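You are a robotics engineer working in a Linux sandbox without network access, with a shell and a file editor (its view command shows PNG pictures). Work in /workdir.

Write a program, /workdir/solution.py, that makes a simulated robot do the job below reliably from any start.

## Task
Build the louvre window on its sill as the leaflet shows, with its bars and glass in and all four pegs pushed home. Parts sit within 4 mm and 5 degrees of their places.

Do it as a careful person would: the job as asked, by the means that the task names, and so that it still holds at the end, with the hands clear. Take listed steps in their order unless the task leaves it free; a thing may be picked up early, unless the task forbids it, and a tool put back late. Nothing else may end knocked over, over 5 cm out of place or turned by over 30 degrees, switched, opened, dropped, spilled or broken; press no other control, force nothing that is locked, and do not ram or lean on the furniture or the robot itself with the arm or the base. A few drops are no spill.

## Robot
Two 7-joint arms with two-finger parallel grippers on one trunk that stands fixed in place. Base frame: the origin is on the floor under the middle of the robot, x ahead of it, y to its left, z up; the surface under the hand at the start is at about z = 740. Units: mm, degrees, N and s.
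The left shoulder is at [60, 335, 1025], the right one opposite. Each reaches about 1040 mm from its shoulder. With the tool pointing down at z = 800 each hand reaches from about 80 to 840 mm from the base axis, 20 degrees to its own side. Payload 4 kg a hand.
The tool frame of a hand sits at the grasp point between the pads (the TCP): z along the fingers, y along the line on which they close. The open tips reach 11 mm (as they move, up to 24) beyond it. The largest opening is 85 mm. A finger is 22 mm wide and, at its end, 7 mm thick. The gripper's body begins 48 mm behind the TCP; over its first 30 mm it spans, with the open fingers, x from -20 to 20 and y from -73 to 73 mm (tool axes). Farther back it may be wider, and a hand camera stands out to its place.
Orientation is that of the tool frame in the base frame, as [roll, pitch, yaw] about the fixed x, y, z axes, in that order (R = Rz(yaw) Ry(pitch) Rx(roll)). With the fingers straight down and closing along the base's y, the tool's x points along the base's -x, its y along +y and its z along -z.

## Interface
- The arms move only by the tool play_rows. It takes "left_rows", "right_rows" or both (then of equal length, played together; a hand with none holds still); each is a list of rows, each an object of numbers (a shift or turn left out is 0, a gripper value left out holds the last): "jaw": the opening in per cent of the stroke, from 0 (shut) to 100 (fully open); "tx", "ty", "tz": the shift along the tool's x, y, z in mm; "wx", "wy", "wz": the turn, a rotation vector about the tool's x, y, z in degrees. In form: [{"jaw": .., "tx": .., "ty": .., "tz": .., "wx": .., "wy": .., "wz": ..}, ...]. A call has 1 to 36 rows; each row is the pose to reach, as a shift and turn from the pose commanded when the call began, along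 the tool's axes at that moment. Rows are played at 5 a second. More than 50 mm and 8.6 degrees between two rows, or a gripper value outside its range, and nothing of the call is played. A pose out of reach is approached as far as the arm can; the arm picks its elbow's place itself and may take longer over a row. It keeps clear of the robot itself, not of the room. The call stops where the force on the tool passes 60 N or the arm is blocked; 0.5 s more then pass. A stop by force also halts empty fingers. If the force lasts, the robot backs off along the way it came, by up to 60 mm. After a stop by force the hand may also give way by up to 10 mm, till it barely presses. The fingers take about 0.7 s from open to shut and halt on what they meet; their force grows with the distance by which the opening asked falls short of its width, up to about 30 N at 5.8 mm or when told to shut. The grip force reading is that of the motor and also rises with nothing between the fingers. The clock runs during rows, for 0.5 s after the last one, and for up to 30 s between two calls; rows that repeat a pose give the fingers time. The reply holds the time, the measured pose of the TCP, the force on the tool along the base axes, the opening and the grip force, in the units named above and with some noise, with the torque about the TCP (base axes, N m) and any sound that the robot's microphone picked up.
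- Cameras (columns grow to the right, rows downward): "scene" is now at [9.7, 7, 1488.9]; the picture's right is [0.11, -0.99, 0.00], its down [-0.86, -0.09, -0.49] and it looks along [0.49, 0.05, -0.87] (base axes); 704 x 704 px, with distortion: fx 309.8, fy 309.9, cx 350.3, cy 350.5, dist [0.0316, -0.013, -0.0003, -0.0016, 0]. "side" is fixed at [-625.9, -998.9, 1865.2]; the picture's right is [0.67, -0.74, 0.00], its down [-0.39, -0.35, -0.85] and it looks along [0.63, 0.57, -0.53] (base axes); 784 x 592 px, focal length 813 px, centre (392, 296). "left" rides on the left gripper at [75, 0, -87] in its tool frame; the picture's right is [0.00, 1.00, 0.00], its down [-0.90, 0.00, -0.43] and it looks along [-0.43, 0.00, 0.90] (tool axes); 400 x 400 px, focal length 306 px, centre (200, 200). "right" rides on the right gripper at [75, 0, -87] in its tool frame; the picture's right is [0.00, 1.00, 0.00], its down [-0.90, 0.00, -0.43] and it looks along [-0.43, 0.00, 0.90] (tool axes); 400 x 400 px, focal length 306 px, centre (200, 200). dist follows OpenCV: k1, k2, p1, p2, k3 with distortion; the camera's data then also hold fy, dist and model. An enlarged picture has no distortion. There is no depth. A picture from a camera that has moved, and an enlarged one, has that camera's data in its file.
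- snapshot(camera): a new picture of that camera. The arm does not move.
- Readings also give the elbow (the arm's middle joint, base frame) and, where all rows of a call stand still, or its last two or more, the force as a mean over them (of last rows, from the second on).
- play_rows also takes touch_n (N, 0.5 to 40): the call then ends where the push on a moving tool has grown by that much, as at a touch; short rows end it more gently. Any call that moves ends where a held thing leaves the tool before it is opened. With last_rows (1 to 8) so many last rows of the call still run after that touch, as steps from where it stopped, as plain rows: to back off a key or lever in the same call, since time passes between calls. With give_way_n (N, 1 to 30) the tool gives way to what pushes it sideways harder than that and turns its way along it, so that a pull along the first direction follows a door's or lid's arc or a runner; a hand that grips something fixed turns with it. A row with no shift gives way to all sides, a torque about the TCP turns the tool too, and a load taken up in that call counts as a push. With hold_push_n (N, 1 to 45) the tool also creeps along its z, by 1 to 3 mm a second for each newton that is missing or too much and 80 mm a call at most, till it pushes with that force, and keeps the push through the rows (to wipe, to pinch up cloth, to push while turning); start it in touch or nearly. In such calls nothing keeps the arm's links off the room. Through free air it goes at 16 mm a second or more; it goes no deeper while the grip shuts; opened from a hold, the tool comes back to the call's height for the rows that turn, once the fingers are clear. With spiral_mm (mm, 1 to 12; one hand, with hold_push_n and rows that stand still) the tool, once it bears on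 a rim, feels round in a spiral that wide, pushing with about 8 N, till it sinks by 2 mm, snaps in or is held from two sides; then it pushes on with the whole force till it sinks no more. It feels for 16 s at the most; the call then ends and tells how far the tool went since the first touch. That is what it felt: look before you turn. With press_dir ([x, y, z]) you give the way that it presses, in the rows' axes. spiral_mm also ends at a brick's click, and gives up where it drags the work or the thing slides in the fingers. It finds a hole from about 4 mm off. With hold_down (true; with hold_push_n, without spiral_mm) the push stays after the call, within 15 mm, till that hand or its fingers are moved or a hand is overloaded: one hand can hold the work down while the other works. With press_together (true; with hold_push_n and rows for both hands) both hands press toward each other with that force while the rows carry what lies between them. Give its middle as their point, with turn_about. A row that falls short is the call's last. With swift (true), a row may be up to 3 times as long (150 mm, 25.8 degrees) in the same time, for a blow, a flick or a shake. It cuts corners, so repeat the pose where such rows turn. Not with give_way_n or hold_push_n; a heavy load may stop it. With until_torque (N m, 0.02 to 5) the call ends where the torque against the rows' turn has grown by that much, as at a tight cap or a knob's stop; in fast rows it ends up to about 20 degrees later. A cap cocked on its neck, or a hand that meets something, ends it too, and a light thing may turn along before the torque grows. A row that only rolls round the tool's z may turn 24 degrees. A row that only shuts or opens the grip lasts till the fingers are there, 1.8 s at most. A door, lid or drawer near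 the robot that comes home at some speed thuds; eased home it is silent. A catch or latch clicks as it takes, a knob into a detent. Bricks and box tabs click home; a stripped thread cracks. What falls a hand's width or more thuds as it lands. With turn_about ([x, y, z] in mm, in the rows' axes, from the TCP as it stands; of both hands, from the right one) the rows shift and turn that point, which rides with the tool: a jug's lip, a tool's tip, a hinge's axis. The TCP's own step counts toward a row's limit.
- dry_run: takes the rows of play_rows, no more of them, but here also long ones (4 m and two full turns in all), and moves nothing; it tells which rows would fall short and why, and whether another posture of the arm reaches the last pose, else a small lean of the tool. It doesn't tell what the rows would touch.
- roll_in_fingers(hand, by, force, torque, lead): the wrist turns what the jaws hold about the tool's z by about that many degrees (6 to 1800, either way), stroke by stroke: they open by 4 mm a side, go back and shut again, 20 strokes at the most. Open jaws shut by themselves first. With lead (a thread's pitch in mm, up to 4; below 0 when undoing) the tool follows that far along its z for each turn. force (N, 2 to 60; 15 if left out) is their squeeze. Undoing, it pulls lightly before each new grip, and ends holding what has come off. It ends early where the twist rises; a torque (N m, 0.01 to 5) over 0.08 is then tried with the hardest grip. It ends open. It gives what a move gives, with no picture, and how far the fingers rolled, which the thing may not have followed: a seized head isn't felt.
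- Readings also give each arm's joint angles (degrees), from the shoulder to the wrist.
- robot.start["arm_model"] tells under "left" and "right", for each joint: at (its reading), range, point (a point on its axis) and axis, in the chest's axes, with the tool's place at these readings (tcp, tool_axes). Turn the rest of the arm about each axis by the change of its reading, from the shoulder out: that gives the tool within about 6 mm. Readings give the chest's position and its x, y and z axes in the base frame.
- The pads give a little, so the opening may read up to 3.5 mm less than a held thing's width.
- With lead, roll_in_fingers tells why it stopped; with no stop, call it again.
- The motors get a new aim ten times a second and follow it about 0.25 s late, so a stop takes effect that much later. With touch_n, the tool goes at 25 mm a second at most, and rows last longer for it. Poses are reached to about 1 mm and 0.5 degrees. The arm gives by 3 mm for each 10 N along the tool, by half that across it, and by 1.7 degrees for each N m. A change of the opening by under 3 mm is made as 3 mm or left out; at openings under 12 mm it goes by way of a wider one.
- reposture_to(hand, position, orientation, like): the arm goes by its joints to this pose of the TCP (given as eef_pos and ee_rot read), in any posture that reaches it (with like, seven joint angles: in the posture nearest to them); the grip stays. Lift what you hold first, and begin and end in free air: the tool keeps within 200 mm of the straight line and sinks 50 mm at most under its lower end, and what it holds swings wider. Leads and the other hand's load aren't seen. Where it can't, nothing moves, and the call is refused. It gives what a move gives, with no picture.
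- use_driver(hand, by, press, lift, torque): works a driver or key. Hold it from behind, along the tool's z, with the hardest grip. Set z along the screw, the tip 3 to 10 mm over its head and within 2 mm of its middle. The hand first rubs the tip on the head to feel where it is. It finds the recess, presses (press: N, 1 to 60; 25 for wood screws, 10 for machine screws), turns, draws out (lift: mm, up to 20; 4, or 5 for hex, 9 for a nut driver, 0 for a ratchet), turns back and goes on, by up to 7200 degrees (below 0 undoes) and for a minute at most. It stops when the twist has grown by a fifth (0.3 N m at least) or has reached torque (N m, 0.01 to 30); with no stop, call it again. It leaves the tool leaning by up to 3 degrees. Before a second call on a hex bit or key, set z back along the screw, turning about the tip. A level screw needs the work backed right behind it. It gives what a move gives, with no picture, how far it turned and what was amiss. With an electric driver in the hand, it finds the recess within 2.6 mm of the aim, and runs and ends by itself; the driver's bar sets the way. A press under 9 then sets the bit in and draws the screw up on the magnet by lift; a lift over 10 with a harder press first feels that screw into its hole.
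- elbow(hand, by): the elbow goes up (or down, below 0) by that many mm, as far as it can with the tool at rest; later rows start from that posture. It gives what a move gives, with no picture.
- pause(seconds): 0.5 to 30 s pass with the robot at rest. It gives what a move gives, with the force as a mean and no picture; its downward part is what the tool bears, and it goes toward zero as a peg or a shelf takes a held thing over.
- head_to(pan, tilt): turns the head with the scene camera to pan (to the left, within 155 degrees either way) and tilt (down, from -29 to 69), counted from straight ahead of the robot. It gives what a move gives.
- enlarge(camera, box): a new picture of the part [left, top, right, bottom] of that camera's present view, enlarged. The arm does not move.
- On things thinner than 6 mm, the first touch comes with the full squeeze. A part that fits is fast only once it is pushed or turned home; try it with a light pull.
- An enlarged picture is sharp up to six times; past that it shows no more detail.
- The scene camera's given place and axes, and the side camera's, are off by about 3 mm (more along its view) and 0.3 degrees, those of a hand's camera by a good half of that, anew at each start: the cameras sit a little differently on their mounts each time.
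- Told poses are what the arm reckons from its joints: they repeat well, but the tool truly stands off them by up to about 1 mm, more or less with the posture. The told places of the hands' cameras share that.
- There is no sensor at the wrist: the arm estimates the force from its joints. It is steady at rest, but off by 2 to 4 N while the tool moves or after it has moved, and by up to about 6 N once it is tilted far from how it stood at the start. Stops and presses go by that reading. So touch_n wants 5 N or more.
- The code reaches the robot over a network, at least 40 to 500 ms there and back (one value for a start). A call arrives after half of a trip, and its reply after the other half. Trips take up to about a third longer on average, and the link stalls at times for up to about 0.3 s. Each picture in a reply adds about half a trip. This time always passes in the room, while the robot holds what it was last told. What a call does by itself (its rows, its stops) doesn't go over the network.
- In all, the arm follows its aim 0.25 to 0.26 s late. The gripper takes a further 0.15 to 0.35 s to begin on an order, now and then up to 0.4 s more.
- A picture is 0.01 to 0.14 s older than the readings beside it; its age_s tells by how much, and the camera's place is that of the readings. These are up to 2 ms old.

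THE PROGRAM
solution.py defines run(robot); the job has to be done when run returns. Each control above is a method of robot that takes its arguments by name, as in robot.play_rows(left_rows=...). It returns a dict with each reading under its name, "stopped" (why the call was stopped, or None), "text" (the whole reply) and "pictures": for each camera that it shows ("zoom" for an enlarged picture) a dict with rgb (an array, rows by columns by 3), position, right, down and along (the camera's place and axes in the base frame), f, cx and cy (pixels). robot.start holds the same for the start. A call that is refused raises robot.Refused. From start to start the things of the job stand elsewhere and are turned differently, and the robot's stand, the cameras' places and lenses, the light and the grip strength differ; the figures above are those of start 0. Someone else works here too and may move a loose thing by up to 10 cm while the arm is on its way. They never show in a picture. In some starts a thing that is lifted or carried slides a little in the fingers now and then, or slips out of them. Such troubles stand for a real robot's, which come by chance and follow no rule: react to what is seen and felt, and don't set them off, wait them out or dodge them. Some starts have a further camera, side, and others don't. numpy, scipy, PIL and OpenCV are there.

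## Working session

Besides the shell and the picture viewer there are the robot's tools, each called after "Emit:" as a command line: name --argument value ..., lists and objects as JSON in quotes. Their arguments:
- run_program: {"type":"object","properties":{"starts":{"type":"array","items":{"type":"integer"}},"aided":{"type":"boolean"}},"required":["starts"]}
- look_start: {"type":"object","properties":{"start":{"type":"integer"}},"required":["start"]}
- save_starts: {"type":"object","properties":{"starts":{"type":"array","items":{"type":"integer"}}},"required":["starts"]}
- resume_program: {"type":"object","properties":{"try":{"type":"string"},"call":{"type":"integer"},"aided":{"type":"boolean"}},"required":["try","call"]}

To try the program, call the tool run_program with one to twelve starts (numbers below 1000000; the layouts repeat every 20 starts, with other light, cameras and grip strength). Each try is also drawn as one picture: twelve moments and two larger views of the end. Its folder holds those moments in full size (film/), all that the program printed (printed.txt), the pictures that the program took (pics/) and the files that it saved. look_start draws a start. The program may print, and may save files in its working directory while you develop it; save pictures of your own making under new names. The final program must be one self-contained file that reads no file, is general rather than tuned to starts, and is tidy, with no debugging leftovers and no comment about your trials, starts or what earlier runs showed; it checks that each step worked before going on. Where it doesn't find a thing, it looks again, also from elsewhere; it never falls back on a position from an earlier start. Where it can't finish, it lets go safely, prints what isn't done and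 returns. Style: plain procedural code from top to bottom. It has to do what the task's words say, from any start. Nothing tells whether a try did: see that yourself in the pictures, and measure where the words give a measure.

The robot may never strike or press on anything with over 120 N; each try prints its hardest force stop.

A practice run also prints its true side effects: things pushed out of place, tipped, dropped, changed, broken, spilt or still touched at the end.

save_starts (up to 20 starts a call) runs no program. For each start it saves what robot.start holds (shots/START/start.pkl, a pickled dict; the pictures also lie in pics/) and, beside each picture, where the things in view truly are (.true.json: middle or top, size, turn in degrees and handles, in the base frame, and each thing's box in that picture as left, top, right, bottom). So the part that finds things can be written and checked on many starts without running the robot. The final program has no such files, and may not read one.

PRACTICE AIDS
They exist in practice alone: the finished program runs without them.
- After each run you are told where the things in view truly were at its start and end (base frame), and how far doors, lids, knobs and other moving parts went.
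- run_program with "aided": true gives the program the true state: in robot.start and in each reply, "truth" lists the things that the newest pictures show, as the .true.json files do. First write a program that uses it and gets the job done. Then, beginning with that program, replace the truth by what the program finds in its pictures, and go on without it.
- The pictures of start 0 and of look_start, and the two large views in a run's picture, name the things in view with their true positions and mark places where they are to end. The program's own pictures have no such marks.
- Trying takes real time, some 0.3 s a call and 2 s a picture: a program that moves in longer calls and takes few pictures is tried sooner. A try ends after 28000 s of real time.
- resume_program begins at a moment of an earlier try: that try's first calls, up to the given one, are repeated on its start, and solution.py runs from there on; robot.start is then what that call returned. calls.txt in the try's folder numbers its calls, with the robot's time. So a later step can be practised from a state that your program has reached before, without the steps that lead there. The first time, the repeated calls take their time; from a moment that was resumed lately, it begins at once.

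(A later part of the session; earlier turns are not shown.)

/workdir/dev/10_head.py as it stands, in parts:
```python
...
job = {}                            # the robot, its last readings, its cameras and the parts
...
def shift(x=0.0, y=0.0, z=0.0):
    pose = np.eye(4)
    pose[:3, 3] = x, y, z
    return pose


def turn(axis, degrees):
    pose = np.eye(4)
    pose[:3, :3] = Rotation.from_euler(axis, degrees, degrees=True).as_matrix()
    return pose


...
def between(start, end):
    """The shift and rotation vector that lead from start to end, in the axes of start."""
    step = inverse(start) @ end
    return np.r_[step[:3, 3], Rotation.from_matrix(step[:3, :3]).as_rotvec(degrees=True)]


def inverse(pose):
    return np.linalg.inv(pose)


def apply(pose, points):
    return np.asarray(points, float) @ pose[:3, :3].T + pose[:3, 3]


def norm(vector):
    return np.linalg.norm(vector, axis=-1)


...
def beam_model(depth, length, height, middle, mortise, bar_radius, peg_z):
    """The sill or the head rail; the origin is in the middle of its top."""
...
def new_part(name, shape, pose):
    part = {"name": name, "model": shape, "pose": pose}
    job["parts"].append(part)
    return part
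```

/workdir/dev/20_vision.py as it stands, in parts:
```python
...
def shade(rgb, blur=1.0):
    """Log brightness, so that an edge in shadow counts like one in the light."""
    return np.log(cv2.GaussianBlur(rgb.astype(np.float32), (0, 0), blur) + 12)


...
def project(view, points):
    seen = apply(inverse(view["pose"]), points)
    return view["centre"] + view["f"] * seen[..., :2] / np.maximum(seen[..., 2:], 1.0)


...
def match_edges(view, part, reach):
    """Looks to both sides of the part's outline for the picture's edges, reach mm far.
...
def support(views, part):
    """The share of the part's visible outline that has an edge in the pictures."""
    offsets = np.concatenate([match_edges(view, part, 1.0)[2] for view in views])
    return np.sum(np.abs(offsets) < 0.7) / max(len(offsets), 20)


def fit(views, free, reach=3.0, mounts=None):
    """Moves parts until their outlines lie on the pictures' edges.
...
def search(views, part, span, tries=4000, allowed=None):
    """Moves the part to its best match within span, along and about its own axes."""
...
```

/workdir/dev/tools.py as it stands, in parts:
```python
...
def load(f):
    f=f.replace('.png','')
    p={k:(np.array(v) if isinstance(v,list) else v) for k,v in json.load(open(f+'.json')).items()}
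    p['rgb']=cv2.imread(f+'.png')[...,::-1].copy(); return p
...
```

View /tmp/b.png

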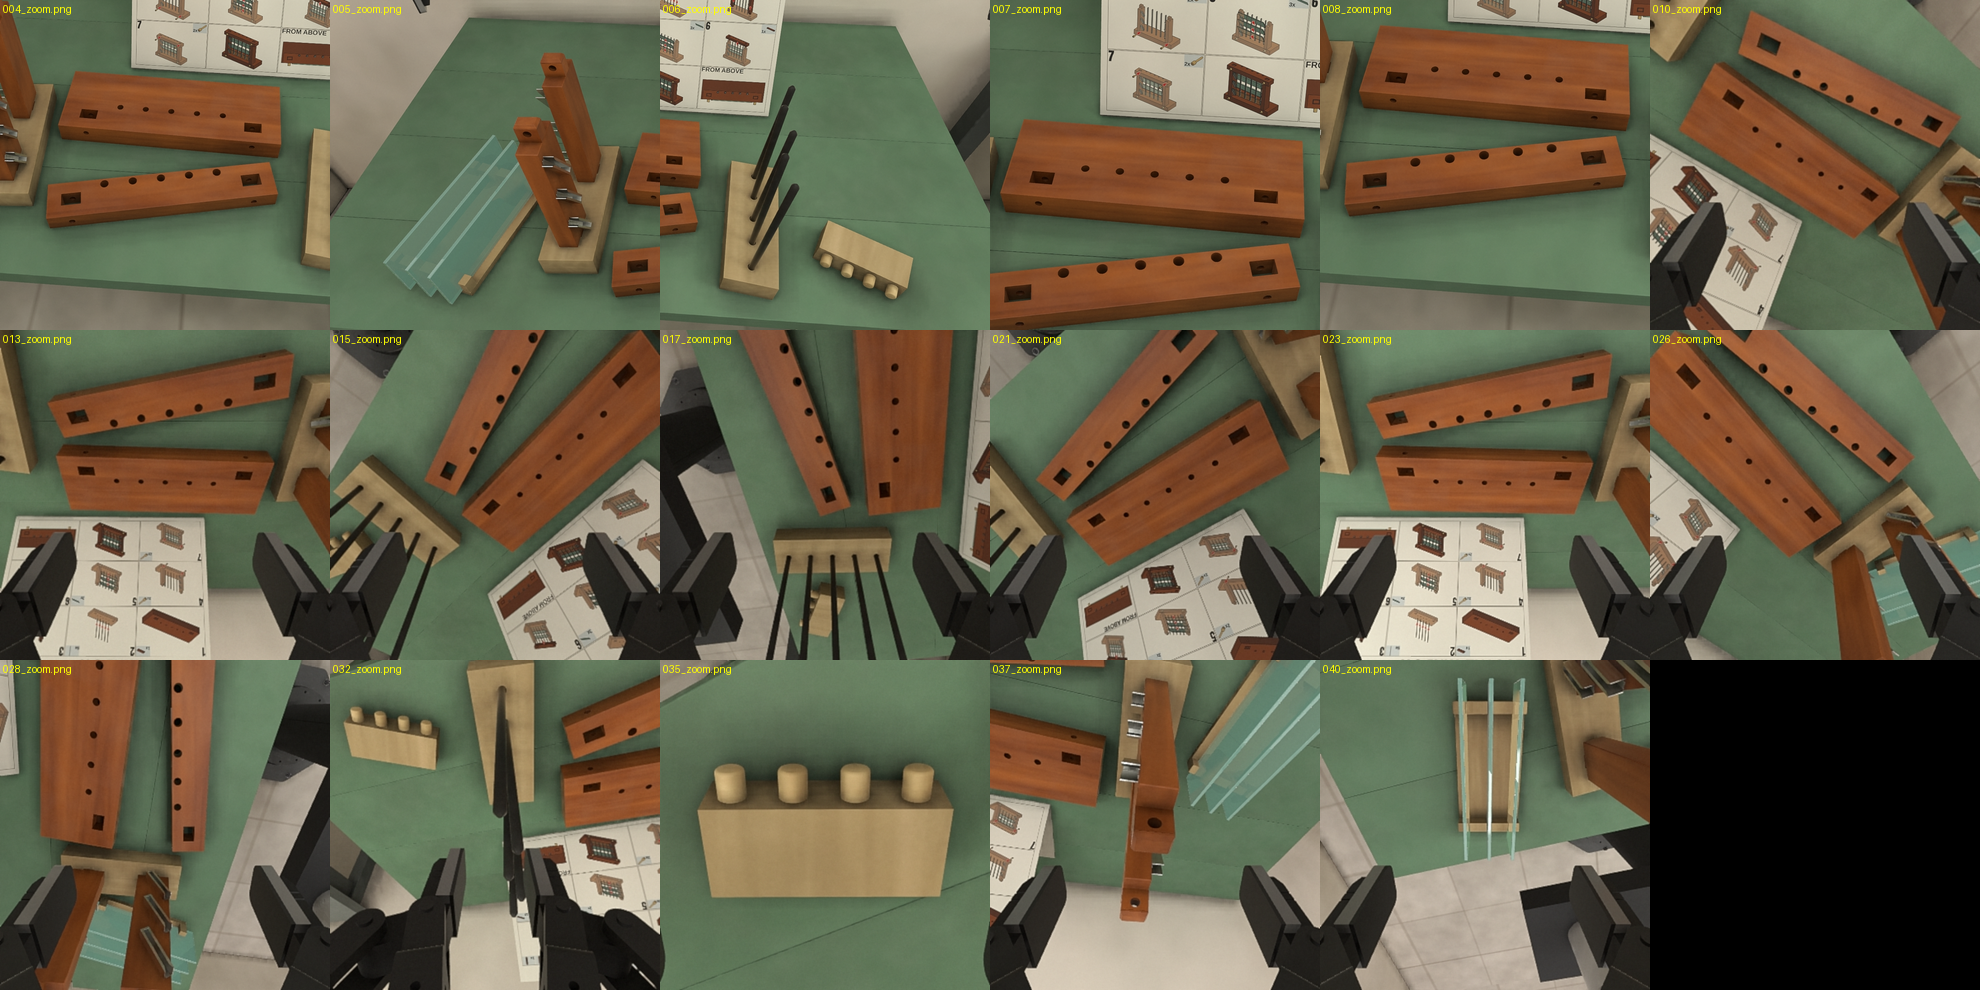

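```bash
cd /workdir; cat > dev/off.py <<'EOF'
import glob, time, pickle, sys
src=''.join(open(f).read() for f in sorted(glob.glob('/workdir/dev/[1-8]0_*.py')))
exec(compile(src,'lib','exec'))
np.set_printoptions(precision=2,suppress=True,linewidth=170)
def fmt(a,n=1): return '['+' '.join('%.*f'%(n,x) for x in np.ravel(a))+']'
def pp(P): return fmt(P[:3,3])+fmt(Rotation.from_matrix(P[:3,:3]).as_euler('xyz',degrees=True),2)
def unpack(d):
    v=dict(d); rgb=cv2.imdecode(d['rgb'],1); v['rgb']=rgb; v['shade']=shade(rgb)
    v['slopes']=[cv2.Sobel(v['shade'],cv2.CV_32F,*w)/8 for w in((1,0),(0,1))]
    v['grain']=max(0.002,float(np.median(norm(v['slopes'][0][::3,::3])))); return v
def survey(path):
    rec=pickle.load(open(path,'rb')); job.clear(); job.update(rec['job'],parts=[]); V={}
    for d in rec['views']: V.setdefault(d['tag'],[]).append(unpack(d))
    T={}
    for t in rec['truth']: T.setdefault(t['name'],[]).append(t)
    return V,T
def overlay(view,parts,size=600):
    k=size/view['rgb'].shape[0]; im=cv2.resize(view['rgb'][...,::-1],None,fx=k,fy=k,interpolation=cv2.INTER_CUBIC)
    for part in parts:
        P,way,off=match_edges(view,part,1.0)
        for u,o in zip(project(view,apply(part['pose'],P))*k-.5,off):
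            cv2.circle(im,(int(u[0]*16),int(u[1]*16)),18,(0,255,0) if abs(o)<0.7 else (255,0,255),-1,cv2.LINE_AA,4)
    return im
def sheet(ims,cols,path='/tmp/a.png'):
    ims=list(ims); ims+=[ims[0]*0]*(-len(ims)%cols)
    cv2.imwrite(path,np.vstack([np.hstack(ims[i:i+cols]) for i in range(0,len(ims),cols)]))
EOF
cat > /tmp/m.py <<'EOF'
exec(open('/workdir/dev/off.py').read())
FLAT=(10,10,0,0,0,5)
for run in('005_start21','005_start30'):
    V,T=survey(f'runs/{run}/survey.pkl')
    print([round(v['grain'],4) for v in V['mid']+V['cal'][::4]],[job[c]['table'] for c in('scene','left','right')])
    sill=new_part('sill',beam_model(124,370,40,-33,(18.8,28.8),5.25,-15),shift(540,50,780))
    t=time.time();search(V['mid'],sill,(170,150,0,0,0,35),40000);print(time.time()-t)
    rail=new_part('rail',beam_model(58,350,32,0,(19.6,29.6),6.4,-16),shift(420,50,772))
    search(V['mid'],rail,(170,150,0,0,0,35),40000)
    print(pp(sill['pose']),pp(rail['pose']),[(T[n][0]['centre'],T[n][0]['yaw']+90) for n in('window sill','head rail')])
    sc=V['sill']+V['rail']; free=[(sill,FLAT),(rail,FLAT)]
    M={'scene':(4,4,6,.4,.4,.4),'left':(2,2,2,.25,.25,.25),'right':(2,2,2,.25,.25,.25)}
    p0=[sill['pose'],rail['pose']]
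    for name,idx in(('all',range(8)),('012',[0,1,2,4,5,6]),('013',[0,1,3,4,5,7]),('123',[1,2,3,5,6,7]),('13',[1,3,5,7]),('right',range(4)),('left',range(4,8))):
        sill['pose'],rail['pose']=p0
        vs=sc+[V['cal'][i] for i in idx]
        for v in vs: v['pose']=v['told']
        t=time.time();m=fit(vs,free,8,M)
        print('%5s'%name,pp(sill['pose'])[:20],*[fmt(between(np.eye(4),m[c]),2) for c in m],fmt([support([v],sill) for v in vs],2),round(time.time()-t,1))
        if name=='all':
            for v in vs:
                q=dict(sill); job['parts'].remove(sill); fit([v],[(q,(5,5,5,0,0,1))],2); job['parts'].append(sill); print('   ',v['camera'],fmt(between(sill['pose'],q['pose'])[[0,1,2,5]],2),end='')
            print()
EOF
python3 /tmp/m.py
```

```text
[0.0043, 0.0096, 0.0105] [array([-0.2 , -0.25], dtype=float32), array([-0.19, -0.23], dtype=float32), array([-0.18, -0.25], dtype=float32)]
0.4569575786590576
[600.1 56.3 780.0][0.00 0.00 -2.07] [441.3 58.9 772.0][0.00 0.00 10.77] [([602.0, 60.0, 760.0], -2.0), ([443.0, 63.0, 756.0], 11.0)]
  all [602.5 61.1 780.0][- [-1.30 -0.74 2.68 0.09 -0.21 0.01] [-0.03 -1.55 -0.23 0.10 0.17 0.16] [0.66 1.49 2.31 0.08 0.04 -0.09] [0.99 0.97 0.51 0.54 0.56 0.55 0.50 0.50 0.57 0.54] 0.3
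    scene [0.30 -0.18 -0.36 0.01]    scene [0.31 -0.04 -0.45 0.01]    right [-0.23 -0.89 0.53 0.01]    right [0.65 0.01 0.05 0.00]    right [0.25 -0.59 -0.40 -0.01]    right [-0.80 0.59 1.86 -0.06]    left [0.33 0.40 -1.22 -0.06]    left [0.82 0.43 -0.39 -0.12]    left [0.13 0.44 -0.53 0.03]    left [-0.04 0.16 0.22 -0.05]
  012 [602.7 61.1 780.0][- [-1.75 -0.94 2.82 0.09 -0.18 0.01] [0.87 -0.76 -0.46 0.17 0.06 0.12] [0.60 2.00 2.28 0.12 0.05 -0.08] [0.99 0.98 0.52 0.51 0.54 0.53 0.52 0.59] 0.3
  013 [602.5 61.2 780.0][- [-0.95 -0.68 2.65 0.10 -0.23 0.00] [-0.01 -1.39 -0.30 0.13 0.17 0.13] [-0.02 0.62 2.23 -0.04 0.13 -0.04] [0.99 0.95 0.52 0.48 0.52 0.51 0.54 0.53] 0.3
  123 [602.7 61.5 780.0][0 [-1.18 0.30 2.31 0.16 -0.23 0.02] [0.40 -1.30 -0.62 0.14 0.13 0.10] [1.88 0.44 2.55 0.01 -0.03 -0.10] [0.95 0.94 0.49 0.55 0.53 0.52 0.56 0.53] 0.3
   13 [602.7 61.4 780.0][0 [-1.09 0.49 2.24 0.17 -0.23 0.03] [0.85 -1.09 -0.39 0.19 0.08 0.08] [1.91 0.17 2.52 -0.02 -0.04 -0.10] [0.95 0.93 0.50 0.56 0.49 0.52] 0.2
right [602.0 60.3 780.0][0 [-1.15 0.15 1.98 0.12 -0.16 0.12] [0.00 0.00 0.00 0.00 0.00 0.00] [0.40 -0.15 2.23 -0.03 0.01 0.07] [0.98 0.96 0.51 0.50 0.53 0.51] 0.2
 left [602.6 61.6 780.0][- [-1.28 -0.32 2.50 0.12 -0.24 -0.02] [-0.07 -1.61 -0.71 0.09 0.20 0.10] [0.00 0.00 0.00 0.00 0.00 0.00] [0.98 0.96 0.53 0.55 0.58 0.55] 0.2
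[0.0058, 0.0102, 0.0095] [array([-0.22, -0.19], dtype=float32), array([-0.15, -0.24], dtype=float32), array([-0.18, -0.21], dtype=float32)]
0.36413049697875977
[599.8 45.5 780.0][0.00 0.00 -17.39] [406.7 63.4 772.0][0.00 0.00 6.36] [([595.0, 43.0, 760.0], -18.0), ([403.0, 60.0, 756.0], 6.0)]
  all [594.0 41.8 780.0][0 [-4.13 -0.59 3.64 -0.35 0.46 0.29] [-1.12 -1.47 1.50 0.23 -0.04 0.08] [1.16 0.94 0.91 0.03 -0.07 0.25] [0.90 0.83 0.56 0.62 0.63 0.60 0.59 0.61 0.56 0.31] 0.3
    scene [0.48 0.39 -0.70 0.03]    scene [0.48 0.30 -0.69 0.02]    right [-0.18 0.25 0.02 0.04]    right [-0.22 -0.37 -0.60 0.00]    right [0.39 -0.53 -0.51 0.01]    right [-0.01 -0.89 -0.36 0.05]    left [-0.41 1.14 1.37 -0.17]    left [-0.33 -0.28 -0.14 -0.04]    left [-0.02 -0.48 0.76 -0.14]    left [0.55 -2.36 2.08 0.02]
  012 [594.5 42.1 780.0][0 [-3.55 -1.12 4.10 -0.36 0.40 0.18] [-1.65 -0.93 2.02 0.25 0.05 -0.06] [0.36 1.36 0.95 0.00 0.01 0.14] [0.91 0.84 0.58 0.44 0.58 0.59 0.55 0.61] 0.3
  013 [594.1 42.1 780.0][0 [-3.39 -0.88 3.65 -0.36 0.39 0.25] [-0.30 -1.43 1.48 0.22 -0.12 -0.02] [0.73 0.62 0.70 -0.05 -0.01 0.24] [0.90 0.83 0.55 0.57 0.59 0.54 0.50 0.32] 0.3
  123 [594.4 42.4 780.0][0 [-3.09 -0.83 3.62 -0.34 0.34 0.03] [-1.16 -2.02 1.73 0.13 0.07 -0.20] [1.89 0.84 0.74 -0.01 -0.01 -0.06] [0.89 0.84 0.50 0.63 0.59 0.63 0.58 0.34] 0.3
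   13 [594.5 42.6 780.0][0 [-2.91 -0.72 3.64 -0.33 0.33 0.04] [-1.01 -2.61 1.36 0.03 0.06 -0.16] [1.39 0.49 0.76 -0.06 0.05 -0.00] [0.90 0.84 0.51 0.58 0.56 0.42] 0.2
right [593.4 42.2 780.0][0 [-3.00 -0.50 3.17 -0.37 0.35 -0.01] [0.00 0.00 0.00 0.00 0.00 0.00] [0.52 0.54 0.22 0.01 0.07 -0.08] [0.91 0.85 0.59 0.61 0.65 0.66] 0.2
 left [595.1 42.3 780.0][0 [-3.01 -0.50 4.51 -0.29 0.36 0.11] [-1.60 -0.78 2.43 0.23 0.04 -0.15] [0.00 0.00 0.00 0.00 0.00 0.00] [0.93 0.86 0.68 0.52 0.60 0.45] 0.2
```

```bash
cd /workdir; cat > /tmp/m.py <<'EOF'
exec(open('/workdir/dev/off.py').read())
V,T=survey(f'runs/005_start21/survey.pkl')
sill=new_part('sill',beam_model(124,370,40,-33,(18.8,28.8),5.25,-15),shift(602.5,61,780)@turn('z',-2))
rail=new_part('rail',beam_model(58,350,32,0,(19.6,29.6),6.4,-16),shift(443,63,772)@turn('z',11))
FLAT=(10,10,0,0,0,5)
M={'scene':(4,4,6,.4,.4,.4),'left':(2,2,2,.25,.25,.25),'right':(2,2,2,.25,.25,.25)}
vs=V['sill']+V['rail']+V['cal']
m=fit(vs,[(sill,FLAT),(rail,FLAT)],8,M)
for v in vs:
    off=np.concatenate([match_edges(v,p,1.5)[2] for p in(sill,rail)])
    print(v['camera'],len(off),np.isnan(off).mean().round(2),np.nanpercentile(abs(off),[25,50,75,90]))
sheet([overlay(v,[sill,rail],900) for v in(V['cal'][0],V['cal'][5])],2)
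EOF
python3 /tmp/m.py; cat runs/005_start21/pics/010_zoom.json
```

```text
scene 902 0.0 [0.07 0.22 0.41 0.52]
scene 934 0.0 [0.1  0.29 0.44 0.57]
right 840 0.02 [0.26 0.74 1.2  1.89]
right 934 0.01 [0.24 0.59 1.07 1.72]
right 676 0.05 [0.2  0.64 1.14 1.99]
right 620 0.06 [0.32 0.84 1.43 2.13]
left 774 0.02 [0.19 0.71 1.23 1.87]
left 934 0.02 [0.26 0.58 1.08 1.58]
left 718 0.02 [0.23 0.49 1.14 1.53]
left 638 0.04 [0.15 0.62 1.24 1.69]
{"position": [430.1, -22.5, 1168.0], "right": [-0.5757, 0.8176, -0.0002], "down": [0.7372, 0.5192, 0.4324], "along": [0.3536, 0.2488, -0.9017], "f": 306.5, "cx": 200.0, "cy": 200.0, "age_s": 0.04}
```

View /tmp/a.png

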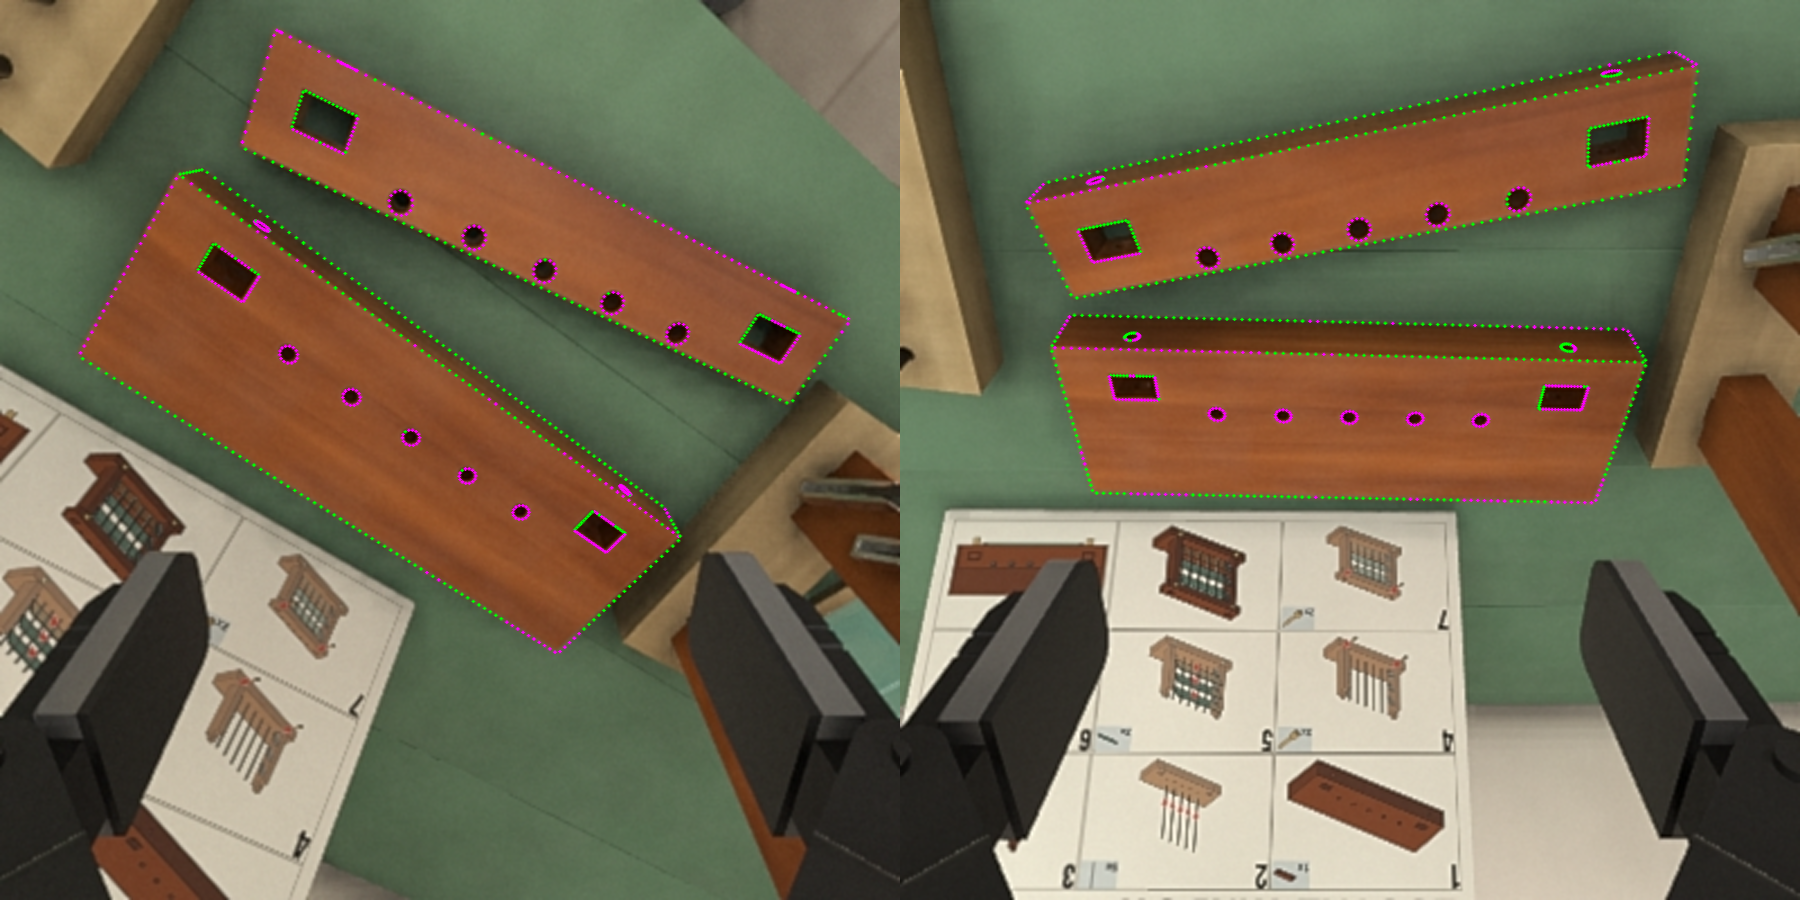

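```bash
cd /workdir; cat > /tmp/m.py <<'EOF'
exec(open('/workdir/dev/off.py').read())
FLAT=(10,10,0,0,0,5)
M={'scene':(4,4,6,.4,.4,.4),'left':(2,2,2,.25,.25,.25),'right':(2,2,2,.25,.25,.25)}
for run,P in(('005_start21',(602.5,61,-2,443,63,11)),('005_start30',(594,42,-17.5,403,60,6))):
  for g in(1,1.5,2.2):
    def shade(rgb,blur=0.8): return cv2.GaussianBlur((rgb.astype(np.float32)/100)**g,(0,0),blur)
    V,T=survey(f'runs/{run}/survey.pkl')
    sill=new_part('sill',beam_model(124,370,40,-33,(18.8,28.8),5.25,-15),shift(P[0],P[1],780)@turn('z',P[2]))
    rail=new_part('rail',beam_model(58,350,32,0,(19.6,29.6),6.4,-16),shift(P[3],P[4],772)@turn('z',P[5]))
    vs=V['sill']+V['rail']+V['cal']
    m=fit(vs,[(sill,FLAT),(rail,FLAT)],8,M)
    print(g,pp(sill['pose']),*[fmt(between(np.eye(4),m[c]),2) for c in m])
    print('  med',fmt([np.nanmedian(abs(np.concatenate([match_edges(v,p,1.5)[2] for p in(sill,rail)]))) for v in vs],2))
    r=[];c=[]
    for v in vs:
        p0=v['pose']; job[v['camera']]['mount']=m[v['camera']]
        q=fit([v],[(sill,[0]*6),(rail,[0]*6)],2,{v['camera']:(3,3,3,.3,.3,.3)})[v['camera']]
        d=apply(v['pose']@inverse(p0),sill['pose'][:3,3])-sill['pose'][:3,3]
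        r.append(np.nanmedian(abs(np.concatenate([match_edges(v,p,1.5)[2] for p in(sill,rail)])))); c.append(fmt(d))
    print('  free',fmt(r,2),*c)
EOF
python3 /tmp/m.py
```

```text
1 [602.3 60.3 780.0][0.00 -0.00 -2.16] [-1.15 0.51 2.53 0.15 -0.17 0.15] [1.25 -0.60 -1.19 0.19 0.01 0.19] [0.67 0.77 2.01 -0.01 0.01 0.06]
  med [0.10 0.12 0.27 0.24 0.27 0.39 0.37 0.26 0.21 0.44]
  free [0.10 0.11 0.22 0.22 0.26 0.34 0.24 0.21 0.20 0.35] [0.0 0.0 -0.0] [0.0 -0.0 -0.0] [0.1 0.3 -0.1] [-0.2 -0.0 0.2] [-0.1 0.4 0.0] [0.1 0.4 -0.2] [0.1 -0.8 0.0] [-0.0 -0.4 -0.0] [0.1 -0.3 -0.2] [-0.2 -0.5 -0.4]
1.5 [602.3 60.3 780.0][0.00 0.00 -2.14] [-1.14 0.79 2.44 0.17 -0.17 0.14] [1.90 -0.62 -1.48 0.18 -0.07 0.15] [0.55 0.85 1.77 -0.01 0.03 0.04]
  med [0.08 0.10 0.22 0.18 0.21 0.32 0.27 0.23 0.18 0.47]
  free [0.08 0.10 0.17 0.18 0.19 0.23 0.17 0.17 0.14 0.32] [0.0 0.0 -0.0] [0.0 -0.0 0.0] [0.0 0.3 0.1] [-0.1 0.0 0.0] [-0.1 0.4 0.1] [0.0 0.6 0.0] [0.1 -0.8 -0.0] [0.0 -0.4 -0.1] [0.1 -0.2 -0.4] [-0.2 -0.3 -0.6]
2.2 [602.3 60.3 780.0][0.00 0.00 -2.12] [-1.45 1.48 2.22 0.22 -0.15 0.11] [2.08 -0.98 -1.79 0.12 -0.08 0.12] [0.43 0.71 1.42 -0.04 0.06 0.02]
  med [0.06 0.08 0.20 0.18 0.18 0.36 0.23 0.19 0.17 0.44]
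  free [0.06 0.08 0.15 0.16 0.16 0.20 0.14 0.17 0.14 0.23] [0.0 0.0 -0.1] [0.0 -0.0 0.0] [0.1 0.3 0.1] [0.0 0.1 -0.1] [-0.0 0.4 0.0] [-0.0 1.3 0.5] [0.1 -0.7 -0.1] [0.1 -0.3 -0.2] [0.1 -0.2 -0.5] [-0.1 -0.6 -0.6]
1 [594.2 41.9 780.0][0.00 -0.00 -17.95] [-4.89 2.30 4.21 -0.17 0.52 0.37] [-0.56 -0.83 1.49 0.30 -0.14 0.15] [0.75 1.19 0.64 0.03 -0.08 0.36]
  med [0.10 0.12 0.27 0.16 0.25 0.46 0.32 0.16 0.31 0.68]
  free [0.09 0.12 0.19 0.15 0.18 0.13 0.16 0.16 0.20 0.32] [0.0 -0.0 -0.0] [-0.1 -0.0 0.1] [0.1 -0.3 -0.2] [0.0 0.1 0.1] [-0.1 0.8 0.6] [0.6 1.1 0.6] [-0.3 -0.6 -0.0] [-0.0 -0.1 0.0] [0.1 0.3 -0.6] [-0.3 1.3 -0.8]
1.5 [594.1 41.9 780.0][0.00 0.00 -17.93] [-4.89 2.41 4.25 -0.16 0.52 0.35] [-0.29 -1.06 1.46 0.27 -0.17 0.13] [0.86 1.16 0.57 0.03 -0.09 0.34]
  med [0.07 0.09 0.24 0.14 0.20 0.44 0.33 0.14 0.27 0.72]
  free [0.08 0.10 0.16 0.13 0.14 0.12 0.13 0.13 0.17 0.27] [0.1 0.0 -0.0] [-0.1 -0.0 0.1] [0.1 -0.4 -0.2] [0.1 0.1 0.0] [-0.1 0.7 0.7] [0.5 1.0 0.7] [-0.3 -0.6 0.1] [-0.0 -0.1 0.0] [0.1 0.4 -0.5] [-0.3 1.2 -0.8]
2.2 [594.0 41.9 780.0][0.00 0.00 -17.91] [-4.99 2.87 4.10 -0.14 0.52 0.33] [-0.02 -1.49 1.28 0.22 -0.20 0.11] [0.85 1.01 0.31 0.01 -0.09 0.32]
  med [0.06 0.09 0.21 0.14 0.19 0.37 0.33 0.14 0.27 0.82]
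  free [0.06 0.08 0.14 0.13 0.12 0.15 0.12 0.12 0.16 0.25] [0.1 0.0 -0.1] [-0.1 -0.0 0.1] [0.1 -0.3 -0.2] [0.1 0.1 -0.1] [-0.1 0.5 0.6] [0.3 0.9 0.9] [-0.4 -0.7 0.2] [-0.0 -0.1 -0.0] [0.2 0.6 -0.5] [-0.4 1.3 -0.6]
```

```bash
cd /workdir; ls; ls dev runs; cat dev/10_head.py
```

```text
dev
mont.py
pics
runs
shots
solution.py
start0
dev:
10_head.py
20_vision.py
30_motion.py
base0.py
dbg.py
ik.py
off.py
t1.py
t2.py
t3.py
tools.py

runs:
002_start0
003_start20
004_start20
005_start21
005_start30
"""Builds the louvre window: bars, jambs, sill pegs, glass blades, head rail, head pegs.

Every part has an outline model that is fitted to the edges in the pictures: where it
lies, again in the fingers just before it goes in, and once more where it ends.
Poses are 4 x 4 matrices in the base frame, in mm. The sill's frame has its origin in the
middle of its top, x away from the robot, y along the sill and z up.
"""
import cv2
import numpy as np
from scipy.spatial.transform import Rotation

TABLE = 740.0
HANDS = ("left", "right")
SHOULDER = {"left": np.array([60.0, 335.0, 1025.0]), "right": np.array([60.0, -335.0, 1025.0])}

FRAME_X = -33.0                     # the plane of the jambs and the head rail, on the sill
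JAMB_Y = 139.0
BAR_X, BAR_PITCH = -13.0, 44.0
BAR_LENGTH, BAR_DEPTH = 254.0, 22.0
JAMB_HEIGHT, TENON = 210.0, 29.0
CLIP_LEAN, CLIP_PITCH, CLIP_DEPTH = 30.0, 66.0, 63.5
PEG_HEAD, PEG_SHAFT = 16.0, 50.0

# Colours, as log(red / green) and log(blue / green) beyond those of the table.
TINT = {"wood": (0.95, -0.3), "beech": (0.48, -0.13), "glass": (0.1, 0.19)}

job = {}                            # the robot, its last readings, its cameras and the parts


class Trouble(Exception):
    """A step that could not be done."""


# ---------------------------------------------------------------- geometry

def shift(x=0.0, y=0.0, z=0.0):
    pose = np.eye(4)
    pose[:3, 3] = x, y, z
    return pose


def turn(axis, degrees):
    pose = np.eye(4)
    pose[:3, :3] = Rotation.from_euler(axis, degrees, degrees=True).as_matrix()
    return pose


def from_twist(twist):
    """The pose for a shift (mm) and a rotation vector (degrees)."""
    pose = shift(*twist[:3])
    pose[:3, :3] = Rotation.from_rotvec(twist[3:], degrees=True).as_matrix()
    return pose


def between(start, end):
    """The shift and rotation vector that lead from start to end, in the axes of start."""
    step = inverse(start) @ end
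    return np.r_[step[:3, 3], Rotation.from_matrix(step[:3, :3]).as_rotvec(degrees=True)]


def inverse(pose):
    return np.linalg.inv(pose)


def apply(pose, points):
    return np.asarray(points, float) @ pose[:3, :3].T + pose[:3, 3]


def norm(vector):
    return np.linalg.norm(vector, axis=-1)


def yaw_of(pose):
    return np.degrees(np.arctan2(pose[1, 0], pose[0, 0]))


def level(pose):
    """The pose with its place and heading, stood upright."""
    return shift(*pose[:3, 3]) @ turn("z", yaw_of(pose))


def pointing(lean=0.0, spin=0.0):
    """A tool that points down, spun about its axis, its fingers leaning ahead."""
    return turn("y", -lean) @ turn("z", spin) @ turn("y", 180)


# ---------------------------------------------------------------- models of the parts
# A model has solid boxes that hide what lies behind them, sharp edges (points with
# their directions), round pieces whose outline depends on the view, and spots of colour.

def box(low, high, pose=np.eye(4)):
    low, high = np.array(low, float), np.array(high, float)
    return pose @ shift(*(low + high) / 2), np.abs(high - low) / 2


def line(a, b, step=3.0):
    a, b = np.array(a, float), np.array(b, float)
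    count = max(1, int(norm(b - a) / step))
    points = a + np.outer((np.arange(count) + 0.5) / count, b - a)
    return np.hstack([points, np.tile((b - a) / norm(b - a), (count, 1))])


def box_edges(solid, step=3.0):
    pose, half = solid
    edges = []
    for axis in range(3):
        for a, b in ((1, 1), (1, -1), (-1, 1), (-1, -1)):
            ends = np.roll([[-1, a, b], [1, a, b]], axis, axis=1) * half
            edges.append(line(*apply(pose, ends), step))
    return np.vstack(edges)


def rectangle(pose, half_x, half_y, step=2.0):
    corners = apply(pose, [(-half_x, -half_y, 0), (half_x, -half_y, 0), (half_x, half_y, 0), (-half_x, half_y, 0)])
    return np.vstack([line(corners[i - 1], corners[i], step) for i in range(4)])


def ring(pose, radius, count=20):
    angle = np.arange(count) * 2 * np.pi / count
    cos, sin, zero = np.cos(angle), np.sin(angle), np.zeros(count)
    return np.hstack([apply(pose, radius * np.c_[cos, sin, zero]), np.c_[-sin, cos, zero] @ pose[:3, :3].T])


def turned_piece(pose, profile):
    """Points on a round piece; profile lists (z, radius)."""
    return np.vstack([ring(pose @ shift(z=z), radius, 32)[:, :3] for z, radius in profile])


def model(solids, edges=(), rounds=(), spots=(), tint=None):
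    return {"solids": solids, "edges": np.vstack([np.zeros((0, 6)), *edges]), "rounds": rounds,
            "spots": np.vstack([np.zeros((0, 6)), *spots])[:, :3], "tint": tint}


def beam_model(depth, length, height, middle, mortise, bar_radius, peg_z):
    """The sill or the head rail; the origin is in the middle of its top."""
    solid = box((-depth / 2, -length / 2, -height), (depth / 2, length / 2, 0))
    edges = [box_edges(solid, 5.0)]
    for y in (-JAMB_Y, JAMB_Y):
        edges.append(rectangle(shift(middle, y), mortise[0] / 2, mortise[1] / 2))
        edges.append(ring(shift(-depth / 2, y, peg_z) @ turn("y", 90), 4.5))
    for k in range(-2, 3):
        edges.append(ring(shift(middle + BAR_X - FRAME_X, k * BAR_PITCH), bar_radius, 14))
    spots = [rectangle(np.eye(4), depth / 2 - 5, length / 2 - 8, 25.0)]
    return model([solid], edges, spots=spots, tint="wood")


def clip_frame(index):
    """A clip's floor in the jamb's frame: z runs out of its mouth, x across it."""
    return shift(6.8, 0, 7.2 + CLIP_PITCH * index) @ turn("y", -CLIP_LEAN)


def jamb_model(side):
    """The left (side 1) or right (-1) jamb; the origin is in the middle of its lower shoulder."""
    top = JAMB_HEIGHT + TENON
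    solids = [box((-29, -14, 0), (29, 14, JAMB_HEIGHT)),
              box((-9, -14, JAMB_HEIGHT), (9, 14, top - 4)), box((-9, -14, 4 - TENON), (9, 14, 0))]
    solids += [box((-6.4, -14 * side, -3), (6.4, -27.4 * side, CLIP_DEPTH), clip_frame(k)) for k in range(3)]
    edges = [box_edges(solid, step) for solid, step in zip(solids, (4, 2, 2, 5, 5, 5))]
    edges += [rectangle(shift(z=z), 6, 11) for z in (top, -TENON)]
    edges += [ring(shift(-9, 0, z) @ turn("y", 90), 5.0) for z in (JAMB_HEIGHT + 15, -15)]
    spots = [line((-24, 8 * side, 10), (-24, 8 * side, JAMB_HEIGHT - 10), 15), line((0, 0, JAMB_HEIGHT), (0, 0, top - 4))]
    return model(solids, edges, spots=spots, tint="wood")


def bar_model():
    """The origin is at the foot."""
    profile = [(0, 2), (5, 5), (BAR_LENGTH - 5, 5), (BAR_LENGTH, 2)]
    return model([box((-3.6, -3.6, 3), (3.6, 3.6, BAR_LENGTH - 3))], rounds=[turned_piece(np.eye(4), profile)])


def peg_model():
    """The origin is under the head; x runs along the shaft."""
    head = turned_piece(turn("y", 90), [(-PEG_HEAD, 6), (0.5 - PEG_HEAD, 7), (1.5 - PEG_HEAD, 7.5), (-1, 7.5), (0, 6.8)])
    shaft = turned_piece(turn("y", 90), [(0, 4.1), (PEG_SHAFT - 6, 4.1), (PEG_SHAFT, 2.5)])
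    solids = [box((-PEG_HEAD, -5.4, -5.4), (0, 5.4, 5.4)), box((0, -2.9, -2.9), (PEG_SHAFT - 4, 2.9, 2.9))]
    return model(solids, rounds=[head, shaft])


def blade_model():
    """The origin is in the middle of the lower edge; y runs along the blade."""
    solid = box((-2.5, -123, 0), (2.5, 123, 76))
    edges = [rectangle(shift(z=76), 2.5, 123, 4.0)]
    edges += [rectangle(shift(0, y, 38) @ turn("x", 90), 2.5, 38) for y in (-123, 123)]
    edges += [line((-2.5, y, 76), (2.5, y, 76), 0.6) for y in (-123, 123)]
    return model([solid], edges, spots=[line((0, -122, 76), (0, 122, 76), 6)], tint="glass")


def block_model(size, holes=(), rounds=()):
    """A beech block; the origin is in the middle of its top."""
    solid = box((-size[0] / 2, -size[1] / 2, -size[2]), (size[0] / 2, size[1] / 2, 0))
    spots = [rectangle(np.eye(4), size[0] / 2 - 6, size[1] / 2 - 6, 15.0)]
    return model([solid], [box_edges(solid), *holes], rounds, spots, "beech")


def new_part(name, shape, pose):
    part = {"name": name, "model": shape, "pose": pose}
    job["parts"].append(part)
    return part
```

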